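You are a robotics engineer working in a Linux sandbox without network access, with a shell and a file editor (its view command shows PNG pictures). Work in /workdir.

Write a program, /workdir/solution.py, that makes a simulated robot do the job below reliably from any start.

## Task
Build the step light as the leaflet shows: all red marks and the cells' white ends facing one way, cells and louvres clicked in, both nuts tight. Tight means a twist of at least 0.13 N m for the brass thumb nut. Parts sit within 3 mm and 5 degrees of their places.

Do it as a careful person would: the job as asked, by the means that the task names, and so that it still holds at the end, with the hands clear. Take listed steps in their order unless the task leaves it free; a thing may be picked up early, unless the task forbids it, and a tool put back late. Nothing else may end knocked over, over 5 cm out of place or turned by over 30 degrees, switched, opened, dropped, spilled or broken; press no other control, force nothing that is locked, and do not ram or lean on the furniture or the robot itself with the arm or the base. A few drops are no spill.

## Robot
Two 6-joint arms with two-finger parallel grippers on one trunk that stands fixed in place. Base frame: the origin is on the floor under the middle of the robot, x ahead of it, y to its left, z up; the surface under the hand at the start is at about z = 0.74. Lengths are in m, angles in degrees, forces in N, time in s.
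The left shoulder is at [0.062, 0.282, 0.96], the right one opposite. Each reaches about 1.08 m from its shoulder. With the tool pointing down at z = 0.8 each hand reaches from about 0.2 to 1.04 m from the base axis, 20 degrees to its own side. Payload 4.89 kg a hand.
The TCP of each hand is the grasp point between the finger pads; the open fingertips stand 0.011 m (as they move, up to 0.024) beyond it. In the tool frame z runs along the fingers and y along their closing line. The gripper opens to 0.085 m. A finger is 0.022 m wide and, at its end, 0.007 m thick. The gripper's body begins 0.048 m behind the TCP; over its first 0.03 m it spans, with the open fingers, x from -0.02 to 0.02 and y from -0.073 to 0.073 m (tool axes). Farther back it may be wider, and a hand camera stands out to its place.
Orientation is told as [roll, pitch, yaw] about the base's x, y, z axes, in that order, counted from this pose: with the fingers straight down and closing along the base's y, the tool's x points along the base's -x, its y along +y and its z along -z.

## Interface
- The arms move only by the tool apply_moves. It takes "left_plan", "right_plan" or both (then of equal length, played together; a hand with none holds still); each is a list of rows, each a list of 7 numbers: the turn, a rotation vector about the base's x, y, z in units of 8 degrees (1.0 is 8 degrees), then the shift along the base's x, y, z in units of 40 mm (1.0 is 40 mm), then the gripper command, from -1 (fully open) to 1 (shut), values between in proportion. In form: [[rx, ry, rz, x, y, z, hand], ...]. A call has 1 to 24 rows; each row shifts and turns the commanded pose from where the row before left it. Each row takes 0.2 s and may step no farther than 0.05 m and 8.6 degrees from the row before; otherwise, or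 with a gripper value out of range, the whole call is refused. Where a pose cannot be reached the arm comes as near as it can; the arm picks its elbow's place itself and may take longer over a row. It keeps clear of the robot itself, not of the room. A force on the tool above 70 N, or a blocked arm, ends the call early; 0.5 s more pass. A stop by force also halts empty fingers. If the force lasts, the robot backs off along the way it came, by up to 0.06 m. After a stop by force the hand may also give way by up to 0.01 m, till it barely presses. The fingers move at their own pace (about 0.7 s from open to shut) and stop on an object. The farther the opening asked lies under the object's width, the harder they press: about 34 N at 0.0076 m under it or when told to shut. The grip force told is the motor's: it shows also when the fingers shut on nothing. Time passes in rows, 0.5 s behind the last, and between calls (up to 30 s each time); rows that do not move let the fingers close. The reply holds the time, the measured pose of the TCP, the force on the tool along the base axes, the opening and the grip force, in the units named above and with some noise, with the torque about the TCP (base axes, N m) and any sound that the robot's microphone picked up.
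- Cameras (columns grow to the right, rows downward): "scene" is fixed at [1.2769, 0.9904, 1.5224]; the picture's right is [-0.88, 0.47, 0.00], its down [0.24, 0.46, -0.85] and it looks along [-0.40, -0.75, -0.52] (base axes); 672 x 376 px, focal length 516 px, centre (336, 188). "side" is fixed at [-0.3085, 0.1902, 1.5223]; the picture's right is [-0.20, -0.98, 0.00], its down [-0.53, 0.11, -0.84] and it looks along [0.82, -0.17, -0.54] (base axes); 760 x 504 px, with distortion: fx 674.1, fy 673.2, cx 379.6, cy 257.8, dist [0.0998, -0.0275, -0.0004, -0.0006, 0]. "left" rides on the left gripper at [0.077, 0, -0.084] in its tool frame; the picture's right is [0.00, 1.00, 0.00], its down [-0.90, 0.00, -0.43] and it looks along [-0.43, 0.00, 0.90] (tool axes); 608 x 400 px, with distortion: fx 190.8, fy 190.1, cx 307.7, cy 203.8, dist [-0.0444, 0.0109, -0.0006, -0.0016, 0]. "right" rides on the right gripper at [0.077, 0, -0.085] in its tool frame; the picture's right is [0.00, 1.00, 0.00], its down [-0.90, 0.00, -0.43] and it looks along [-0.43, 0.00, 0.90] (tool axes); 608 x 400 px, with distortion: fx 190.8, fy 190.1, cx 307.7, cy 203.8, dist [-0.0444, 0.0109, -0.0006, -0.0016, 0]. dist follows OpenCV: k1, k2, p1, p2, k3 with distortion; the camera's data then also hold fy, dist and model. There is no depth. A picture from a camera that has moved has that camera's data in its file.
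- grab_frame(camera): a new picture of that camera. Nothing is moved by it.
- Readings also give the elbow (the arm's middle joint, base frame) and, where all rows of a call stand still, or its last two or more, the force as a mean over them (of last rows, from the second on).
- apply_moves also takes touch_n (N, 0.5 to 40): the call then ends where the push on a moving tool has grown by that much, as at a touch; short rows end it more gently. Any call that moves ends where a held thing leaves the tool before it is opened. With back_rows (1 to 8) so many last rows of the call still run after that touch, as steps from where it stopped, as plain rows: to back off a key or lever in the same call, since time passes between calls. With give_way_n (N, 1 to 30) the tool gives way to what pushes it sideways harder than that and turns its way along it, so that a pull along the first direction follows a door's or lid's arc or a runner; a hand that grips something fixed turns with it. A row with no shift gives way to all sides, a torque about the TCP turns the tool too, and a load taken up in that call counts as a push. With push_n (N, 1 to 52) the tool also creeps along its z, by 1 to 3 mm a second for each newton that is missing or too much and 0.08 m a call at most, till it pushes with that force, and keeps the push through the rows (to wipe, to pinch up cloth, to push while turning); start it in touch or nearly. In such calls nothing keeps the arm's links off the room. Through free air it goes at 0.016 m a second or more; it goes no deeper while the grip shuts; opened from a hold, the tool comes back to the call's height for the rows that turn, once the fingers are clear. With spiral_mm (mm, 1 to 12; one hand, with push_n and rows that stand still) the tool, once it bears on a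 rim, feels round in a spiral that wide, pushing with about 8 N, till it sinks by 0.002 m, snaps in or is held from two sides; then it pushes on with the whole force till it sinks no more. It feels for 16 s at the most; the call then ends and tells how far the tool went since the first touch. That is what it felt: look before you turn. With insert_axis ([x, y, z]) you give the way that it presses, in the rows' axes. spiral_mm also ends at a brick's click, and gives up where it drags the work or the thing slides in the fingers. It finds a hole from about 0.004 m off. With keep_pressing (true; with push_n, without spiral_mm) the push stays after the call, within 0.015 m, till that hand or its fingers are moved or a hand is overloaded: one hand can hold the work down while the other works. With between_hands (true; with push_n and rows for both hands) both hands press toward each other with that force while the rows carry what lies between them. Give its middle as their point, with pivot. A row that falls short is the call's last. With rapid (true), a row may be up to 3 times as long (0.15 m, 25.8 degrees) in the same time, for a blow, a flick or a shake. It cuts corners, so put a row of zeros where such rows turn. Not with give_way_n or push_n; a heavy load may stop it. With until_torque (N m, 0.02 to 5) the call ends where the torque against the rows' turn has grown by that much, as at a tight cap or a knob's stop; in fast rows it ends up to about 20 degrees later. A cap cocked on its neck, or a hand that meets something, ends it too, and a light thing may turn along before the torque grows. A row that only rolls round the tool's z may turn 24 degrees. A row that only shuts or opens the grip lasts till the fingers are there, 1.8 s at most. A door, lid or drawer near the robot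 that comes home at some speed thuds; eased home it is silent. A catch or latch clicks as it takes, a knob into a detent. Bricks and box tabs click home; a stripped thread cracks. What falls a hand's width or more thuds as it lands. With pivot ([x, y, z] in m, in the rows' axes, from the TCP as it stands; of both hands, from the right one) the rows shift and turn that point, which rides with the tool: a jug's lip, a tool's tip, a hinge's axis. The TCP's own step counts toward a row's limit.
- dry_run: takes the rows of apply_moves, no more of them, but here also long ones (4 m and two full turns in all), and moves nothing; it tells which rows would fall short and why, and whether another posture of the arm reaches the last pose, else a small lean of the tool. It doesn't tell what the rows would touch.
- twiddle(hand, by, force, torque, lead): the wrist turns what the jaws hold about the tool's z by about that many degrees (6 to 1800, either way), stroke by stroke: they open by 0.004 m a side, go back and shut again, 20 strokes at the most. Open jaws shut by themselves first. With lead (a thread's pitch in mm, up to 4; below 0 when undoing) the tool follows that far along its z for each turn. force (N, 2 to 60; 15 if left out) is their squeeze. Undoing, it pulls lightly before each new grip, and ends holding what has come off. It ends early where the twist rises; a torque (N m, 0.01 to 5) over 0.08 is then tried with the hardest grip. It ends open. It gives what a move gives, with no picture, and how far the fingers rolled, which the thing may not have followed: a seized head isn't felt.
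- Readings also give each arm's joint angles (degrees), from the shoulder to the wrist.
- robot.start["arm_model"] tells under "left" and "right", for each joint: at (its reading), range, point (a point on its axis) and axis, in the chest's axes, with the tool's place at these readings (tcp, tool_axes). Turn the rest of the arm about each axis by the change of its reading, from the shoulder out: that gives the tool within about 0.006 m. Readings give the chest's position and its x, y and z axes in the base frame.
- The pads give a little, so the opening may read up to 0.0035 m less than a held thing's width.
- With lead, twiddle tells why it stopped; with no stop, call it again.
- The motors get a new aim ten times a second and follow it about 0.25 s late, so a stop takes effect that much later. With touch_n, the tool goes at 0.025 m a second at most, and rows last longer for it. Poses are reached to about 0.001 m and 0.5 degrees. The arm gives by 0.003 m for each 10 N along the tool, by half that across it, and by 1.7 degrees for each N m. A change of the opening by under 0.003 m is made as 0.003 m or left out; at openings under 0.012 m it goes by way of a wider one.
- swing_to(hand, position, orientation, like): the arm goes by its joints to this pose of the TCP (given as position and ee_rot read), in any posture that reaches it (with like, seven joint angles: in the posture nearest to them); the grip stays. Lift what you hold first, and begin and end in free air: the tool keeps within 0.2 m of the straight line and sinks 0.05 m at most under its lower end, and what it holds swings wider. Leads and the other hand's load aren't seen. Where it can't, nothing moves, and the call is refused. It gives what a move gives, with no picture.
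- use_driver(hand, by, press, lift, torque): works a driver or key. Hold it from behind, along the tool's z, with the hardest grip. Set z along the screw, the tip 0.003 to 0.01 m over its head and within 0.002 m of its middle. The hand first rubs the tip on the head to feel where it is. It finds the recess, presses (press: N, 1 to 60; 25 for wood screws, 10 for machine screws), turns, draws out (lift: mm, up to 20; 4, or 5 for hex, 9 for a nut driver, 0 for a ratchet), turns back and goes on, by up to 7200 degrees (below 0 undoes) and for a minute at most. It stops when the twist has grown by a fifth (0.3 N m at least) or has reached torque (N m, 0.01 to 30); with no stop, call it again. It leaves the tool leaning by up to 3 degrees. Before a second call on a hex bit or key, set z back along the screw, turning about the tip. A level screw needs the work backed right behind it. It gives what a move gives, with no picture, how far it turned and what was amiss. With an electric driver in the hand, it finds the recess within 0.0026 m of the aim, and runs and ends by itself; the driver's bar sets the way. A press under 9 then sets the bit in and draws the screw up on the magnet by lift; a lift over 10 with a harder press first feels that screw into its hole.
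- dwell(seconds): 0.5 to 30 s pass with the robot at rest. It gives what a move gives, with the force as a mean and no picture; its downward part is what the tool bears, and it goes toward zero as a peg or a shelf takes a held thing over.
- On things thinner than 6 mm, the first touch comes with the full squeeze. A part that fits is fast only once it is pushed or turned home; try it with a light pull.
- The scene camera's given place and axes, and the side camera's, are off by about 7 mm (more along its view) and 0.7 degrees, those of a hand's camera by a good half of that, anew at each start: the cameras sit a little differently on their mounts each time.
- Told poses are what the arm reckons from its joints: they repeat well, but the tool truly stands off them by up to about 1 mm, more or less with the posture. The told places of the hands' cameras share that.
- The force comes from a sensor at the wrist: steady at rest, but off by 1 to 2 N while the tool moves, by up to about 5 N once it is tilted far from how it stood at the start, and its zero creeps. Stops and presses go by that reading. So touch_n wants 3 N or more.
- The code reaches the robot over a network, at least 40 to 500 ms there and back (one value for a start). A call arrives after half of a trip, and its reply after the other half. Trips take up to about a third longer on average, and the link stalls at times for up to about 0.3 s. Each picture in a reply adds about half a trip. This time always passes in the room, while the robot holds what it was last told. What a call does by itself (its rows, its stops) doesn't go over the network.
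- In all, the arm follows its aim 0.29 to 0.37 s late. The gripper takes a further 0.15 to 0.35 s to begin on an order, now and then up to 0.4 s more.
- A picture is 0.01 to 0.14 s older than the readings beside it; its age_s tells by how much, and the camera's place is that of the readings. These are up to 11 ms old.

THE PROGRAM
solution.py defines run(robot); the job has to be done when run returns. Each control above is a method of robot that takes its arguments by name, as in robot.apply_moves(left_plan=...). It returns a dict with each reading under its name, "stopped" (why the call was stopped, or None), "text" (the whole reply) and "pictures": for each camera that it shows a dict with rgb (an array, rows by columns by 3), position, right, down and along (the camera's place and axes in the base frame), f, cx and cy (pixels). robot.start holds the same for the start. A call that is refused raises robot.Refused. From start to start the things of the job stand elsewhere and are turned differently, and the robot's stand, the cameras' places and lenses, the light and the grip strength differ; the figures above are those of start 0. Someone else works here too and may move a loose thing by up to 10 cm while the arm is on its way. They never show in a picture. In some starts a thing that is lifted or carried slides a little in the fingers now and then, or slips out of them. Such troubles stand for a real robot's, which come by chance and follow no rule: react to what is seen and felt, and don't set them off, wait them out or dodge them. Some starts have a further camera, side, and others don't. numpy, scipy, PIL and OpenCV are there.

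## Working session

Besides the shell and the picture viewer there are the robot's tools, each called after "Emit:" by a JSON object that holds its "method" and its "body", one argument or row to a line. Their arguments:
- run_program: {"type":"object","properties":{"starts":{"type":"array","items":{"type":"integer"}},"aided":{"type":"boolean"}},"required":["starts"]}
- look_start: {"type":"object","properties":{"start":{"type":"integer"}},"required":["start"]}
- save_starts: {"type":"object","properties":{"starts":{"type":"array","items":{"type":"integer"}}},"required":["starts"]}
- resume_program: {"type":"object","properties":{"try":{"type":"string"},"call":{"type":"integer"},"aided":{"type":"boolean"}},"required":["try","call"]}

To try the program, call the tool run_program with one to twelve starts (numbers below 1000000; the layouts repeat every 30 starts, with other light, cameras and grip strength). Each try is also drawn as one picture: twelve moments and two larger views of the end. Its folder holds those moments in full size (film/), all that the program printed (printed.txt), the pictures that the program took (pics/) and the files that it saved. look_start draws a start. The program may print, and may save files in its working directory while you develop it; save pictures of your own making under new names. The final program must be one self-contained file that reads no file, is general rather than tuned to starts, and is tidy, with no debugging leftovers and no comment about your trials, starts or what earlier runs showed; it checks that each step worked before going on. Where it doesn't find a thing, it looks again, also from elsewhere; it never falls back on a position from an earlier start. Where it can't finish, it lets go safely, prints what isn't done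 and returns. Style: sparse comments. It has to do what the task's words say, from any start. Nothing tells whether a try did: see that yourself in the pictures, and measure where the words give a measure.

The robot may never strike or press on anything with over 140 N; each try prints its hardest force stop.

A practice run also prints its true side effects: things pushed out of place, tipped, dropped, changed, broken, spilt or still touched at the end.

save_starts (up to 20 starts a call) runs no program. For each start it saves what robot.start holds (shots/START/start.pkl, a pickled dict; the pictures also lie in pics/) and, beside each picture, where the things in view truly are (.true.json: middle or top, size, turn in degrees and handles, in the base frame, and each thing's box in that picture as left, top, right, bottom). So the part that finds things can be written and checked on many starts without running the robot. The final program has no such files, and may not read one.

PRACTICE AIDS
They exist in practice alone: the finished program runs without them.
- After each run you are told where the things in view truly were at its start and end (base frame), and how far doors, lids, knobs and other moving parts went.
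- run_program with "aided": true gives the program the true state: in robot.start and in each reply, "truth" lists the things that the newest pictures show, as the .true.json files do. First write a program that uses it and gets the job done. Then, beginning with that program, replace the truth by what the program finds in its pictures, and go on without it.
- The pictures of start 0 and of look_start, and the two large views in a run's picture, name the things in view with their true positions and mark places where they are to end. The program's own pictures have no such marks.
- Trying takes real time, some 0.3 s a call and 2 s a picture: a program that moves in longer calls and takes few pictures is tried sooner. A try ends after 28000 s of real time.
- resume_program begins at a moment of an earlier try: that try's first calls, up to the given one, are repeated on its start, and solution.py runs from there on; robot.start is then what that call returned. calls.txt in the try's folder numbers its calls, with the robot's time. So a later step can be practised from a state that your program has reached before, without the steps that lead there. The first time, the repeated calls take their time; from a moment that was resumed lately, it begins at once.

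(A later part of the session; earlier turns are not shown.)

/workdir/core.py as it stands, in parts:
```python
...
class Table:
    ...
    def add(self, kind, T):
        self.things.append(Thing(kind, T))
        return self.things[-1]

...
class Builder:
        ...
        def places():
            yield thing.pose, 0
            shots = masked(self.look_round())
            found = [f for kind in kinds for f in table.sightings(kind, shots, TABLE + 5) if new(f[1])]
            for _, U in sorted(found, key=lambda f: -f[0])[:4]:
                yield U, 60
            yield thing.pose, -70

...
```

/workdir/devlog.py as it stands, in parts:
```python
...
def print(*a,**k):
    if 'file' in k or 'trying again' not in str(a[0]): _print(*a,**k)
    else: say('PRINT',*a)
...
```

Emit:
{"method": "run_program", "body": {
  "starts": [136,137,138,139,140,141,142,143,144,145]
}}

```text
start 136: the program ran to its end; ended at 1194 s after 385 calls; force stops 0; side effects: none; picture: runs/028_start136/film.png
truly, at the start (base frame, m): step light housing middle [0.714, 0.152, 0.769], turned -51.0 degrees; green lamp board middle [0.875, 0.292, 0.751], turned -106.0 degrees; white reflector middle [0.944, 0.272, 0.755], turned -106.0 degrees; blue lens middle [1.013, 0.251, 0.753], turned -106.0 degrees; step light cover middle [0.839, -0.001, 0.757], turned 49.0 degrees; green cell middle [0.599, -0.004, 0.753], turned -131.0 degrees; green cell middle [0.631, -0.031, 0.753], turned -131.0 degrees; green cell middle [0.663, -0.059, 0.753], turned -131.0 degrees; brass thumb nut middle [0.696, 0.018, 0.746], turned -7.0 degrees; brass thumb nut middle [0.624, -0.179, 0.746], turned 115.0 degrees; black louvre middle [0.928, -0.039, 0.745], turned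 -2.0 degrees; black louvre middle [0.744, -0.123, 0.745], turned -151.0 degrees; black louvre middle [0.627, -0.317, 0.745], turned -177.0 degrees; black louvre middle [0.683, -0.227, 0.745], turned 77.0 degrees; cell rest middle [0.63, -0.031, 0.746], turned -131.0 degrees; parts rest middle [0.944, 0.272, 0.745], turned -106.0 degrees
truly, at the end (base frame, m): step light housing middle [0.714, 0.15, 0.769], turned -50.0 degrees; green lamp board middle [0.713, 0.151, 0.765], turned 130.0 degrees; white reflector middle [0.714, 0.15, 0.772], turned 130.0 degrees; blue lens middle [0.713, 0.151, 0.78], turned 130.0 degrees; step light cover middle [0.714, 0.15, 0.775], turned -49.0 degrees; green cell middle [0.677, 0.194, 0.755], turned -49.0 degrees; green cell middle [0.714, 0.15, 0.756], turned -49.0 degrees; green cell middle [0.75, 0.107, 0.755], turned -49.0 degrees; brass thumb nut middle [0.779, 0.073, 0.794], turned -102.0 degrees; brass thumb nut middle [0.648, 0.227, 0.794], turned 37.0 degrees; black louvre middle [0.749, 0.109, 0.793], turned -49.0 degrees; black louvre middle [0.679, 0.191, 0.793], turned -49.0 degrees; black louvre middle [0.726, 0.136, 0.793], turned -49.0 degrees; black louvre middle [0.702, 0.164, 0.793], turned -50.0 degrees
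The step light is built.

start 137: the program ran to its end; ended at 1146 s after 414 calls; force stops 0; side effects: none; picture: runs/028_start137/film.png
truly, at the start (base frame, m): step light housing middle [0.648, 0.128, 0.769], turned -86.0 degrees; green lamp board middle [0.855, 0.341, 0.751], turned -156.0 degrees; white reflector middle [0.884, 0.275, 0.755], turned -156.0 degrees; blue lens middle [0.913, 0.209, 0.753], turned -156.0 degrees; step light cover middle [0.861, -0.018, 0.757], turned -66.0 degrees; green cell middle [0.639, -0.123, 0.753], turned -134.0 degrees; green cell middle [0.67, -0.152, 0.753], turned -134.0 degrees; green cell middle [0.7, -0.181, 0.753], turned -134.0 degrees; brass thumb nut middle [0.675, -0.319, 0.746], turned 48.0 degrees; brass thumb nut middle [0.468, -0.164, 0.746], turned -107.0 degrees; black louvre middle [0.586, -0.02, 0.745], turned -38.0 degrees; black louvre middle [0.723, -0.051, 0.745], turned 66.0 degrees; black louvre middle [0.548, -0.123, 0.745], turned -155.0 degrees; black louvre middle [0.529, 0.0, 0.745], turned 158.0 degrees; cell rest middle [0.669, -0.151, 0.746], turned -134.0 degrees; parts rest middle [0.884, 0.275, 0.745], turned -156.0 degrees
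truly, at the end (base frame, m): step light housing middle [0.646, 0.128, 0.769], turned -87.0 degrees; green lamp board middle [0.645, 0.128, 0.765], turned 93.0 degrees; white reflector middle [0.646, 0.127, 0.772], turned 93.0 degrees; blue lens middle [0.646, 0.128, 0.78], turned 93.0 degrees; step light cover middle [0.645, 0.127, 0.775], turned -87.0 degrees; green cell middle [0.642, 0.184, 0.755], turned -87.0 degrees; green cell middle [0.646, 0.128, 0.755], turned -86.0 degrees; green cell middle [0.649, 0.071, 0.755], turned -87.0 degrees; brass thumb nut middle [0.652, 0.027, 0.794], turned -57.0 degrees; brass thumb nut middle [0.64, 0.228, 0.794], turned 132.0 degrees; black louvre middle [0.648, 0.073, 0.793], turned -86.0 degrees; black louvre middle [0.644, 0.145, 0.793], turned -87.0 degrees; black louvre middle [0.642, 0.181, 0.793], turned -86.0 degrees; black louvre middle [0.646, 0.109, 0.793], turned -87.0 degrees
the louvre has slid in the fingers; trying again
The step light is built.

start 138: the program ran to its end; ended at 908 s after 337 calls; force stops 0; side effects: none; picture: runs/028_start138/film.png
truly, at the start (base frame, m): step light housing middle [0.698, 0.086, 0.769], turned -126.0 degrees; green lamp board middle [0.862, 0.28, 0.751], turned -125.0 degrees; white reflector middle [0.921, 0.239, 0.755], turned -125.0 degrees; blue lens middle [0.98, 0.198, 0.753], turned -125.0 degrees; step light cover middle [0.896, -0.082, 0.757], turned 58.0 degrees; green cell middle [0.561, -0.018, 0.753], turned -129.0 degrees; green cell middle [0.593, -0.044, 0.753], turned -129.0 degrees; green cell middle [0.626, -0.071, 0.753], turned -129.0 degrees; brass thumb nut middle [0.74, -0.111, 0.746], turned -57.0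 degrees; brass thumb nut middle [0.482, -0.078, 0.746], turned 141.0 degrees; black louvre middle [0.752, -0.014, 0.745], turned -115.0 degrees; black louvre middle [0.669, -0.133, 0.745], turned -96.0 degrees; black louvre middle [0.647, -0.248, 0.745], turned 115.0 degrees; black louvre middle [0.537, -0.185, 0.745], turned 114.0 degrees; cell rest middle [0.593, -0.044, 0.746], turned -129.0 degrees; parts rest middle [0.921, 0.239, 0.745], turned -125.0 degrees
truly, at the end (base frame, m): step light housing middle [0.7, 0.086, 0.769], turned -126.0 degrees; green lamp board middle [0.7, 0.085, 0.765], turned -126.0 degrees; white reflector middle [0.701, 0.086, 0.772], turned -126.0 degrees; blue lens middle [0.701, 0.086, 0.78], turned -126.0 degrees; step light cover middle [0.701, 0.085, 0.775], turned -126.0 degrees; green cell middle [0.734, 0.132, 0.755], turned -125.0 degrees; green cell middle [0.7, 0.086, 0.755], turned -125.0 degrees; green cell middle [0.667, 0.04, 0.755], turned -126.0 degrees; brass thumb nut middle [0.759, 0.168, 0.794], turned -166.0 degrees; brass thumb nut middle [0.641, 0.004, 0.794], turned 46.0 degrees; black louvre middle [0.732, 0.129, 0.793], turned -126.0 degrees; black louvre middle [0.69, 0.071, 0.793], turned -125.0 degrees; black louvre middle [0.711, 0.1, 0.793], turned -125.0 degrees; black louvre middle [0.669, 0.042, 0.793], turned -126.0 degrees
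The step light is built.

start 139: the program ran to its end; ended at 1053 s after 383 calls; force stops 0; side effects: none; picture: runs/028_start139/film.png
truly, at the start (base frame, m): step light housing middle [0.748, 0.035, 0.769], turned 52.0 degrees; green lamp board middle [0.849, 0.314, 0.751], turned -112.0 degrees; white reflector middle [0.916, 0.287, 0.755], turned -112.0 degrees; blue lens middle [0.983, 0.261, 0.753], turned -112.0 degrees; step light cover middle [0.857, -0.013, 0.757], turned -145.0 degrees; green cell middle [0.625, -0.088, 0.753], turned -142.0 degrees; green cell middle [0.651, -0.121, 0.753], turned -142.0 degrees; green cell middle [0.677, -0.154, 0.753], turned -142.0 degrees; brass thumb nut middle [0.725, 0.152, 0.746], turned 119.0 degrees; brass thumb nut middle [0.738, -0.168, 0.746], turned -141.0 degrees; black louvre middle [0.544, -0.227, 0.745], turned -46.0 degrees; black louvre middle [0.743, -0.262, 0.745], turned -139.0 degrees; black louvre middle [0.847, -0.178, 0.745], turned 120.0 degrees; black louvre middle [0.773, -0.339, 0.745], turned 35.0 degrees; cell rest middle [0.65, -0.12, 0.746], turned -142.0 degrees; parts rest middle [0.916, 0.287, 0.745], turned -112.0 degrees
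truly, at the end (base frame, m): step light housing middle [0.744, 0.034, 0.769], turned 52.0 degrees; green lamp board middle [0.744, 0.034, 0.765], turned -129.0 degrees; white reflector middle [0.745, 0.034, 0.772], turned -128.0 degrees; blue lens middle [0.744, 0.034, 0.78], turned -128.0 degrees; step light cover middle [0.744, 0.033, 0.775], turned 51.0 degrees; green cell middle [0.709, -0.011, 0.755], turned 52.0 degrees; green cell middle [0.744, 0.034, 0.755], turned 52.0 degrees; green cell middle [0.78, 0.079, 0.755], turned 52.0 degrees; brass thumb nut middle [0.682, -0.045, 0.794], turned 128.0 degrees; brass thumb nut middle [0.807, 0.113, 0.794], turned -73.0 degrees; black louvre middle [0.71, -0.009, 0.793], turned 52.0 degrees; black louvre middle [0.778, 0.076, 0.793], turned 51.0 degrees; black louvre middle [0.755, 0.047, 0.793], turned 52.0 degrees; black louvre middle [0.733, 0.019, 0.793], turned 51.0 degrees
The step light is built.

start 140: the program ran to its end; ended at 1231 s after 475 calls; force stops 0; side effects: none; picture: runs/028_start140/film.png
truly, at the start (base frame, m): step light housing middle [0.712, 0.03, 0.769], turned -44.0 degrees; green lamp board middle [0.889, 0.292, 0.751], turned -113.0 degrees; white reflector middle [0.955, 0.264, 0.755], turned -113.0 degrees; blue lens middle [1.021, 0.236, 0.753], turned -113.0 degrees; step light cover middle [0.974, -0.059, 0.757], turned -129.0 degrees; green cell middle [0.621, -0.006, 0.753], turned -134.0 degrees; green cell middle [0.652, -0.035, 0.753], turned -134.0 degrees; green cell middle [0.682, -0.065, 0.753], turned -134.0 degrees; brass thumb nut middle [0.839, -0.287, 0.746], turned 144.0 degrees; brass thumb nut middle [0.786, -0.301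, 0.746], turned -139.0 degrees; black louvre middle [0.697, -0.18, 0.745], turned -172.0 degrees; black louvre middle [0.782, 0.079, 0.745], turned 136.0 degrees; black louvre middle [0.613, -0.19, 0.745], turned -87.0 degrees; black louvre middle [0.502, -0.053, 0.745], turned -18.0 degrees; cell rest middle [0.651, -0.035, 0.746], turned -134.0 degrees; parts rest middle [0.955, 0.264, 0.745], turned -113.0 degrees
truly, at the end (base frame, m): step light housing middle [0.71, 0.027, 0.769], turned -44.0 degrees; green lamp board middle [0.71, 0.028, 0.765], turned 136.0 degrees; white reflector middle [0.711, 0.027, 0.772], turned 136.0 degrees; blue lens middle [0.71, 0.027, 0.78], turned 136.0 degrees; step light cover middle [0.71, 0.028, 0.775], turned -44.0 degrees; green cell middle [0.71, 0.027, 0.755], turned -43.0 degrees; green cell middle [0.669, 0.067, 0.755], turned -43.0 degrees; green cell middle [0.752, -0.012, 0.756], turned -43.0 degrees; brass thumb nut middle [0.637, 0.097, 0.794], turned 13.0 degrees; brass thumb nut middle [0.784, -0.042, 0.794], turned 161.0 degrees; black louvre middle [0.671, 0.065, 0.793], turned -44.0 degrees; black louvre middle [0.749, -0.01, 0.793], turned -44.0 degrees; black louvre middle [0.723, 0.015, 0.793], turned -44.0 degrees; black louvre middle [0.697, 0.04, 0.793], turned -44.0 degrees
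the louvre has slipped out of the fingers; trying again
the louvre has slid in the fingers; trying again
the louvre meets its place askew; trying again
the louvre has slid in the fingers; trying again
The step light is built.

start 141: the program ran to its end; ended at 1043 s after 382 calls; force stops 0; side effects: none; picture: runs/028_start141/film.png
truly, at the start (base frame, m): step light housing middle [0.692, 0.273, 0.769], turned -54.0 degrees; green lamp board middle [0.886, 0.453, 0.751], turned -170.0 degrees; white reflector middle [0.899, 0.382, 0.755], turned -170.0 degrees; blue lens middle [0.911, 0.311, 0.753], turned -170.0 degrees; step light cover middle [1.013, 0.145, 0.757], turned -142.0 degrees; green cell middle [0.627, -0.031, 0.753], turned -112.0 degrees; green cell middle [0.666, -0.047, 0.753], turned -112.0 degrees; green cell middle [0.705, -0.062, 0.753], turned -112.0 degrees; brass thumb nut middle [0.476, 0.082, 0.746], turned 8.0 degrees; brass thumb nut middle [0.549, 0.053, 0.746], turned 68.0 degrees; black louvre middle [0.787, 0.109, 0.745], turned -22.0 degrees; black louvre middle [0.496, 0.006, 0.745], turned -41.0 degrees; black louvre middle [0.598, 0.228, 0.745], turned -126.0 degrees; black louvre middle [0.664, 0.109, 0.745], turned -164.0 degrees; cell rest middle [0.665, -0.046, 0.746], turned -112.0 degrees; step light leaflet middle [0.943, -0.187, 0.873], turned -132.0 degrees
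truly, at the end (base frame, m): step light housing middle [0.689, 0.276, 0.769], turned -54.0 degrees; green lamp board middle [0.689, 0.276, 0.765], turned 126.0 degrees; white reflector middle [0.689, 0.276, 0.772], turned 126.0 degrees; blue lens middle [0.689, 0.276, 0.78], turned 126.0 degrees; step light cover middle [0.69, 0.276, 0.775], turned -54.0 degrees; green cell middle [0.656, 0.322, 0.755], turned -55.0 degrees; green cell middle [0.723, 0.23, 0.755], turned -54.0 degrees; green cell middle [0.689, 0.276, 0.755], turned -54.0 degrees; brass thumb nut middle [0.63, 0.358, 0.794], turned -30.0 degrees; brass thumb nut middle [0.749, 0.194, 0.794], turned 29.0 degrees; black louvre middle [0.658, 0.32, 0.793], turned -54.0 degrees; black louvre middle [0.679, 0.291, 0.793], turned -54.0 degrees; black louvre middle [0.721, 0.232, 0.793], turned -54.0 degrees; black louvre middle [0.7, 0.262, 0.793], turned -54.0 degrees
the louvre has slid in the fingers; trying again
The step light is built.

start 142: the program ran to its end; ended at 1125 s after 387 calls; force stops 0; side effects: none; picture: runs/028_start142/film.png
truly, at the start (base frame, m): step light housing middle [0.527, 0.037, 0.769], turned 73.0 degrees; green lamp board middle [0.946, 0.296, 0.751], turned -145.0 degrees; white reflector middle [0.988, 0.237, 0.755], turned -145.0 degrees; blue lens middle [1.029, 0.178, 0.753], turned -145.0 degrees; step light cover middle [0.768, 0.058, 0.757], turned -132.0 degrees; green cell middle [0.601, -0.099, 0.753], turned -117.0 degrees; green cell middle [0.638, -0.118, 0.753], turned -117.0 degrees; green cell middle [0.675, -0.137, 0.753], turned -117.0 degrees; brass thumb nut middle [0.496, -0.162, 0.746], turned -177.0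 degrees; brass thumb nut middle [0.835, 0.01, 0.746], turned -111.0 degrees; black louvre middle [0.634, -0.257, 0.745], turned 140.0 degrees; black louvre middle [0.814, -0.071, 0.745], turned 161.0 degrees; black louvre middle [0.524, -0.216, 0.745], turned 108.0 degrees; black louvre middle [0.802, -0.159, 0.745], turned -126.0 degrees; cell rest middle [0.637, -0.117, 0.746], turned -117.0 degrees
truly, at the end (base frame, m): step light housing middle [0.527, 0.035, 0.769], turned 73.0 degrees; green lamp board middle [0.527, 0.036, 0.765], turned 73.0 degrees; white reflector middle [0.526, 0.036, 0.772], turned 73.0 degrees; blue lens middle [0.527, 0.036, 0.78], turned 72.0 degrees; step light cover middle [0.527, 0.036, 0.775], turned 73.0 degrees; green cell middle [0.509, -0.019, 0.755], turned 73.0 degrees; green cell middle [0.544, 0.09, 0.755], turned 72.0 degrees; green cell middle [0.527, 0.035, 0.755], turned 72.0 degrees; brass thumb nut middle [0.496, -0.061, 0.794], turned -139.0 degrees; brass thumb nut middle [0.557, 0.132, 0.794], turned -73.0 degrees; black louvre middle [0.511, -0.016, 0.793], turned 73.0 degrees; black louvre middle [0.533, 0.053, 0.793], turned 73.0 degrees; black louvre middle [0.522, 0.018, 0.793], turned 72.0 degrees; black louvre middle [0.543, 0.087, 0.793], turned 73.0 degrees
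the louvre has slid in the fingers; trying again
The step light is built.

start 143: the program ran to its end; ended at 1045 s after 374 calls; force stops 0; side effects: none; picture: runs/028_start143/film.png
truly, at the start (base frame, m): step light housing middle [0.746, 0.044, 0.769], turned -139.0 degrees; green lamp board middle [0.915, 0.331, 0.751], turned -141.0 degrees; white reflector middle [0.96, 0.275, 0.755], turned -141.0 degrees; blue lens middle [1.005, 0.219, 0.753], turned -141.0 degrees; step light cover middle [0.868, -0.057, 0.757], turned -109.0 degrees; green cell middle [0.708, -0.131, 0.753], turned -149.0 degrees; green cell middle [0.73, -0.167, 0.753], turned -149.0 degrees; green cell middle [0.751, -0.203, 0.753], turned -149.0 degrees; brass thumb nut middle [0.587, -0.135, 0.746], turned 122.0 degrees; brass thumb nut middle [0.653, 0.049, 0.746], turned 38.0 degrees; black louvre middle [0.503, -0.105, 0.745], turned -81.0 degrees; black louvre middle [0.579, -0.298, 0.745], turned 68.0 degrees; black louvre middle [0.691, -0.269, 0.745], turned -50.0 degrees; black louvre middle [0.61, -0.063, 0.745], turned -105.0 degrees; cell rest middle [0.729, -0.166, 0.746], turned -149.0 degrees
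truly, at the end (base frame, m): step light housing middle [0.746, 0.044, 0.769], turned -138.0 degrees; green lamp board middle [0.746, 0.043, 0.765], turned -138.0 degrees; white reflector middle [0.746, 0.044, 0.772], turned -138.0 degrees; blue lens middle [0.746, 0.044, 0.78], turned -138.0 degrees; step light cover middle [0.745, 0.043, 0.775], turned -138.0 degrees; green cell middle [0.788, 0.082, 0.755], turned -138.0 degrees; green cell middle [0.746, 0.044, 0.755], turned -138.0 degrees; green cell middle [0.703, 0.006, 0.755], turned -139.0 degrees; brass thumb nut middle [0.821, 0.111, 0.794], turned 1.0 degrees; brass thumb nut middle [0.67, -0.023, 0.794], turned -77.0 degrees; black louvre middle [0.759, 0.055, 0.793], turned -138.0 degrees; black louvre middle [0.732, 0.031, 0.793], turned -138.0 degrees; black louvre middle [0.705, 0.007, 0.793], turned -138.0 degrees; black louvre middle [0.785, 0.079, 0.793], turned -138.0 degrees
the louvre is no longer under the hand; trying again
The step light is built.

start 144: the program ran to its end; ended at 1187 s after 438 calls; force stops 0; side effects: none; picture: runs/028_start144/film.png
truly, at the start (base frame, m): step light housing middle [0.534, 0.121, 0.769], turned 39.0 degrees; green lamp board middle [0.863, 0.32, 0.751], turned -110.0 degrees; white reflector middle [0.93, 0.295, 0.755], turned -110.0 degrees; blue lens middle [0.998, 0.27, 0.753], turned -110.0 degrees; step light cover middle [0.828, -0.001, 0.757], turned -144.0 degrees; green cell middle [0.624, -0.091, 0.753], turned -152.0 degrees; green cell middle [0.644, -0.128, 0.753], turned -152.0 degrees; green cell middle [0.664, -0.166, 0.753], turned -152.0 degrees; brass thumb nut middle [0.876, -0.1, 0.746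], turned 122.0 degrees; brass thumb nut middle [0.487, -0.048, 0.746], turned 102.0 degrees; black louvre middle [0.678, -0.273, 0.745], turned -175.0 degrees; black louvre middle [1.005, 0.047, 0.745], turned -76.0 degrees; black louvre middle [0.789, -0.186, 0.745], turned -91.0 degrees; black louvre middle [0.698, 0.076, 0.745], turned -51.0 degrees; step light leaflet middle [0.984, -0.281, 0.873], turned -137.0 degrees; cell rest middle [0.644, -0.128, 0.746], turned -152.0 degrees
truly, at the end (base frame, m): step light housing middle [0.532, 0.12, 0.769], turned 39.0 degrees; green lamp board middle [0.532, 0.119, 0.765], turned -141.0 degrees; white reflector middle [0.532, 0.12, 0.772], turned -141.0 degrees; blue lens middle [0.532, 0.12, 0.78], turned -141.0 degrees; step light cover middle [0.531, 0.12, 0.775], turned 39.0 degrees; green cell middle [0.576, 0.155, 0.755], turned 39.0 degrees; green cell middle [0.532, 0.12, 0.755], turned 38.0 degrees; green cell middle [0.487, 0.084, 0.755], turned 39.0 degrees; brass thumb nut middle [0.453, 0.057, 0.794], turned 127.0 degrees; brass thumb nut middle [0.611, 0.183, 0.794], turned 93.0 degrees; black louvre middle [0.573, 0.153, 0.793], turned 38.0 degrees; black louvre middle [0.545, 0.131, 0.793], turned 39.0 degrees; black louvre middle [0.517, 0.108, 0.793], turned 38.0 degrees; black louvre middle [0.489, 0.086, 0.793], turned 39.0 degrees
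the cover has slipped out of the fingers; trying again
the louvre has slipped out of the fingers; trying again
The step light is built.

start 145: the program ran to its end; ended at 1043 s after 400 calls; force stops 0; side effects: none; picture: runs/028_start145/film.png
truly, at the start (base frame, m): step light housing middle [0.731, 0.145, 0.769], turned -35.0 degrees; green lamp board middle [0.853, 0.277, 0.751], turned -109.0 degrees; white reflector middle [0.921, 0.254, 0.755], turned -109.0 degrees; blue lens middle [0.99, 0.23, 0.753], turned -109.0 degrees; step light cover middle [0.816, -0.015, 0.757], turned -138.0 degrees; green cell middle [0.62, 0.096, 0.753], turned -144.0 degrees; green cell middle [0.645, 0.062, 0.753], turned -144.0 degrees; green cell middle [0.67, 0.028, 0.753], turned -144.0 degrees; brass thumb nut middle [0.639, -0.052, 0.746], turned 74.0 degrees; brass thumb nut middle [0.512, -0.192, 0.746], turned 84.0 degrees; black louvre middle [0.837, -0.14, 0.745], turned -91.0 degrees; black louvre middle [0.755, -0.346, 0.745], turned 60.0 degrees; black louvre middle [0.601, -0.191, 0.745], turned -72.0 degrees; black louvre middle [0.669, -0.296, 0.745], turned -116.0 degrees; parts rest middle [0.921, 0.254, 0.745], turned -109.0 degrees; cell rest middle [0.644, 0.062, 0.746], turned -144.0 degrees
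truly, at the end (base frame, m): step light housing middle [0.73, 0.147, 0.769], turned -36.0 degrees; green lamp board middle [0.73, 0.146, 0.765], turned 144.0 degrees; white reflector middle [0.73, 0.147, 0.772], turned 144.0 degrees; blue lens middle [0.729, 0.147, 0.78], turned 144.0 degrees; step light cover middle [0.73, 0.147, 0.775], turned -36.0 degrees; green cell middle [0.684, 0.18, 0.755], turned -36.0 degrees; green cell middle [0.73, 0.147, 0.755], turned -36.0 degrees; green cell middle [0.776, 0.113, 0.755], turned -36.0 degrees; brass thumb nut middle [0.648, 0.206, 0.794], turned 53.0 degrees; brass thumb nut middle [0.812, 0.088, 0.794], turned 80.0 degrees; black louvre middle [0.773, 0.116, 0.793], turned -35.0 degrees; black louvre middle [0.686, 0.179, 0.793], turned -35.0 degrees; black louvre middle [0.744, 0.137, 0.793], turned -36.0 degrees; black louvre middle [0.715, 0.158, 0.793], turned -35.0 degrees
the louvre is no longer under the hand; trying again
The step light is built.
```

```bash
cd /workdir && cp solution.py tmp/solution_028.py && ls runs/028_start140 runs/028_start140/film && ls runs/028_start140/pics | wc -l && tail -25 runs/028_start140/calls.txt | cut -c1-250; df -h /workdir | tail -1
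```

```text
runs/028_start140:
calls.txt
film
film.png
pics
printed.txt
solution.py

runs/028_start140/film:
00_0s.png
01_38s.png
02_90s.png
03_134s.png
04_190s.png
05_271s.png
06_379s.png
07_523s.png
08_722s.png
09_890s.png
10_1048s.png
11_1231s.png
228
451 1029.6 s apply_moves
452 1029.7 s grab_frame
453 1032.1 s apply_moves
454 1033.7 s apply_moves
455 1037.2 s apply_moves
456 1037.4 s grab_frame
457 1039.7 s apply_moves
458 1039.8 s grab_frame
459 1041.8 s apply_moves
460 1044.0 s apply_moves
461 1046.1 s apply_moves
462 1048.3 s apply_moves
463 1049.9 s apply_moves
464 1052.4 s apply_moves
465 1053.6 s apply_moves
466 1104.2 s twiddle
467 1105.6 s apply_moves
468 1157.0 s twiddle
469 1158.4 s apply_moves
470 1209.9 s twiddle
471 1211.3 s apply_moves
472 1224.0 s twiddle
473 1225.8 s apply_moves
474 1225.9 s grab_frame
475 1231.3 s apply_moves
/dev/vda        252G  6.2G   75G   8% /
```

View /workdir/runs/028_start140/film.png

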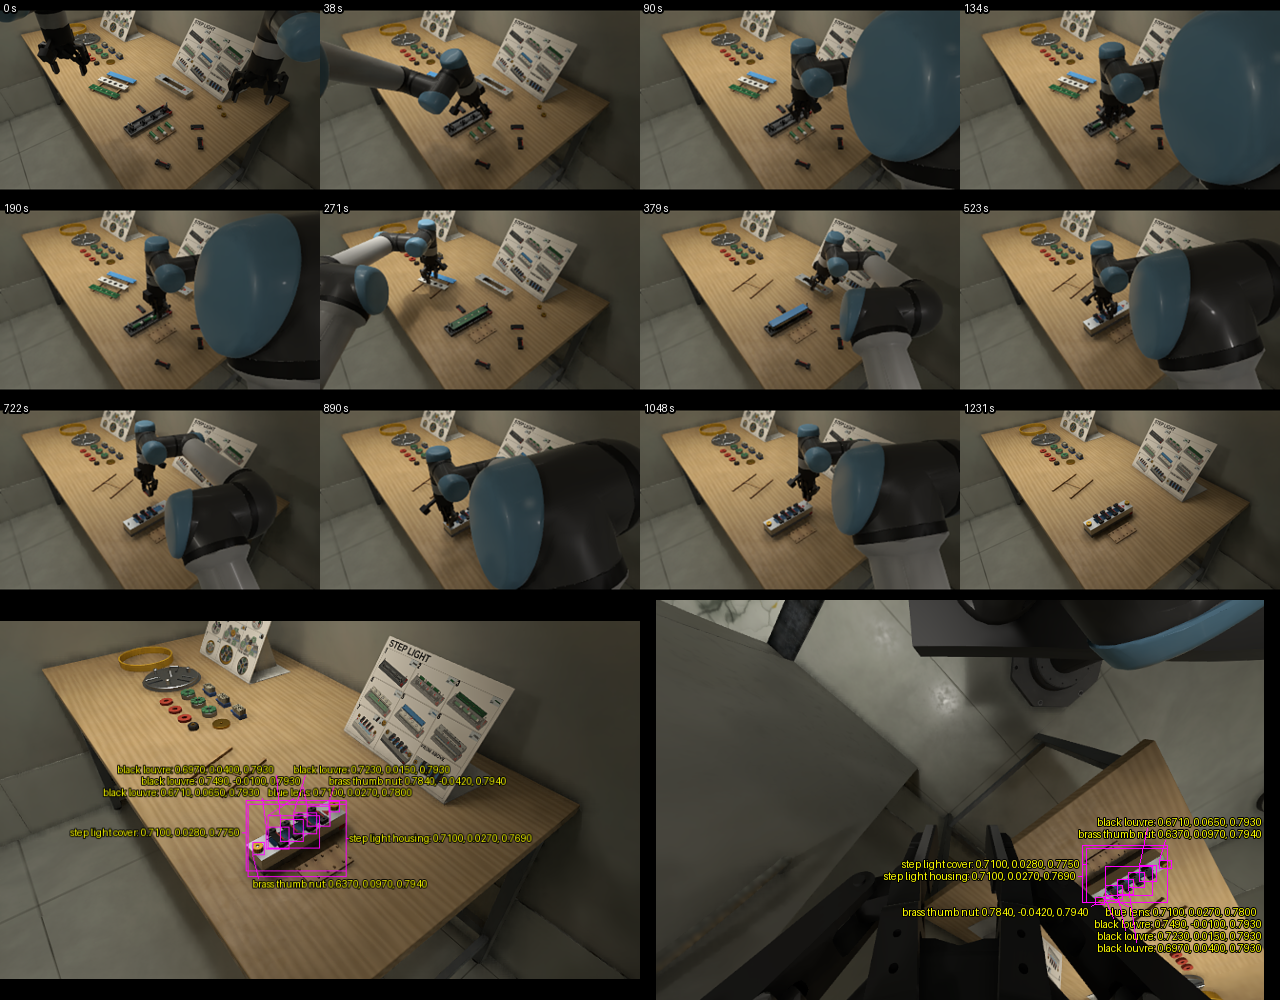

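```bash
cd /workdir && cat > tmp/endcheck.py <<'E'
"""Reads lines: start; housing x y yaw; then name x y z yaw entries. Prints the worst offsets from the places."""
import sys,numpy as np
Z=dict(b=765,r=772,l=780,v=775,c=755,n=794,o=793); X=dict(b=[0],r=[0],l=[0],v=[0],c=[-57,0,57],n=[-101,101],o=[-54,-18,18,54])
for line in sys.stdin:
    if not line.strip(): continue
    s,h,*ps=[p.split() for p in line.split(';')]; hx,hy,a=map(float,h); c,sn=np.cos(np.radians(a)),np.sin(np.radians(a))
    wd=wa=0; used=set()
    for k,x,y,z,yaw in ps:
        x,y,z,yaw=map(float,(x,y,z,yaw)); u=(x-hx)*c+(y-hy)*sn; v=-(x-hx)*sn+(y-hy)*c
        t=min(X[k],key=lambda t:abs(t-u)); used.add((k,t)); wd=max(wd,np.linalg.norm([u-t,v,z-Z[k]]))
        per=180 if k in 'brl' else 360
        if k!='n': wa=max(wa,abs((yaw-a+per/2)%per-per/2))
    print(s[0],'slots',len(used),'worst mm %.1f'%wd,'worst deg %.0f'%wa)
E
python3 tmp/endcheck.py <<'E'
136;714 150 -50;b 713 151 765 130;r 714 150 772 130;l 713 151 780 130;v 714 150 775 -49;c 677 194 755 -49;c 714 150 756 -49;c 750 107 755 -49;n 779 73 794 0;n 648 227 794 0;o 749 109 793 -49;o 679 191 793 -49;o 726 136 793 -49;o 702 164 793 -50
137;646 128 -87;b 645 128 765 93;r 646 127 772 93;l 646 128 780 93;v 645 127 775 -87;c 642 184 755 -87;c 646 128 755 -86;c 649 71 755 -87;n 652 27 794 0;n 640 228 794 0;o 648 73 793 -86;o 644 145 793 -87;o 642 181 793 -86;o 646 109 793 -87
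138;700 86 -126;b 700 85 765 -126;r 701 86 772 -126;l 701 86 780 -126;v 701 85 775 -126;c 734 132 755 -125;c 700 86 755 -125;c 667 40 755 -126;n 759 168 794 0;n 641 4 794 0;o 732 129 793 -126;o 690 71 793 -125;o 711 100 793 -125;o 669 42 793 -126
139;744 34 52;b 744 34 765 -129;r 745 34 772 -128;l 744 34 780 -128;v 744 33 775 51;c 709 -11 755 52;c 744 34 755 52;c 780 79 755 52;n 682 -45 794 0;n 807 113 794 0;o 710 -9 793 52;o 778 76 793 51;o 755 47 793 52;o 733 19 793 51
140;710 27 -44;b 710 28 765 136;r 711 27 772 136;l 710 27 780 136;v 710 28 775 -44;c 710 27 755 -43;c 669 67 755 -43;c 752 -12 756 -43;n 637 97 794 0;n 784 -42 794 0;o 671 65 793 -44;o 749 -10 793 -44;o 723 15 793 -44;o 697 40 793 -44
141;689 276 -54;b 689 276 765 126;r 689 276 772 126;l 689 276 780 126;v 690 276 775 -54;c 656 322 755 -55;c 723 230 755 -54;c 689 276 755 -54;n 630 358 794 0;n 749 194 794 0;o 658 320 793 -54;o 679 291 793 -54;o 721 232 793 -54;o 700 262 793 -54
142;527 35 73;b 527 36 765 73;r 526 36 772 73;l 527 36 780 72;v 527 36 775 73;c 509 -19 755 73;c 544 90 755 72;c 527 35 755 72;n 496 -61 794 0;n 557 132 794 0;o 511 -16 793 73;o 533 53 793 73;o 522 18 793 72;o 543 87 793 73
143;746 44 -138;b 746 43 765 -138;r 746 44 772 -138;l 746 44 780 -138;v 745 43 775 -138;c 788 82 755 -138;c 746 44 755 -138;c 703 6 755 -139;n 821 111 794 0;n 670 -23 794 0;o 759 55 793 -138;o 732 31 793 -138;o 705 7 793 -138;o 785 79 793 -138
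144;532 120 39;b 532 119 765 -141;r 532 120 772 -141;l 532 120 780 -141;v 531 120 775 39;c 576 155 755 39;c 532 120 755 38;c 487 84 755 39;n 453 57 794 0;n 611 183 794 0;o 573 153 793 38;o 545 131 793 39;o 517 108 793 38;o 489 86 793 39
145;730 147 -36;b 730 146 765 144;r 730 147 772 144;l 729 147 780 144;v 730 147 775 -36;c 684 180 755 -36;c 730 147 755 -36;c 776 113 755 -36;n 648 206 794 0;n 812 88 794 0;o 773 116 793 -35;o 686 179 793 -35;o 744 137 793 -36;o 715 158 793 -35
E
```

```text
136 slots 13 worst mm 1.4 worst deg 1
137 slots 13 worst mm 1.5 worst deg 1
138 slots 13 worst mm 1.4 worst deg 1
139 slots 13 worst mm 1.2 worst deg 1
140 slots 13 worst mm 1.8 worst deg 1
141 slots 13 worst mm 1.0 worst deg 1
142 slots 13 worst mm 1.6 worst deg 1
143 slots 13 worst mm 1.6 worst deg 1
144 slots 13 worst mm 1.4 worst deg 1
145 slots 13 worst mm 1.0 worst deg 1
```

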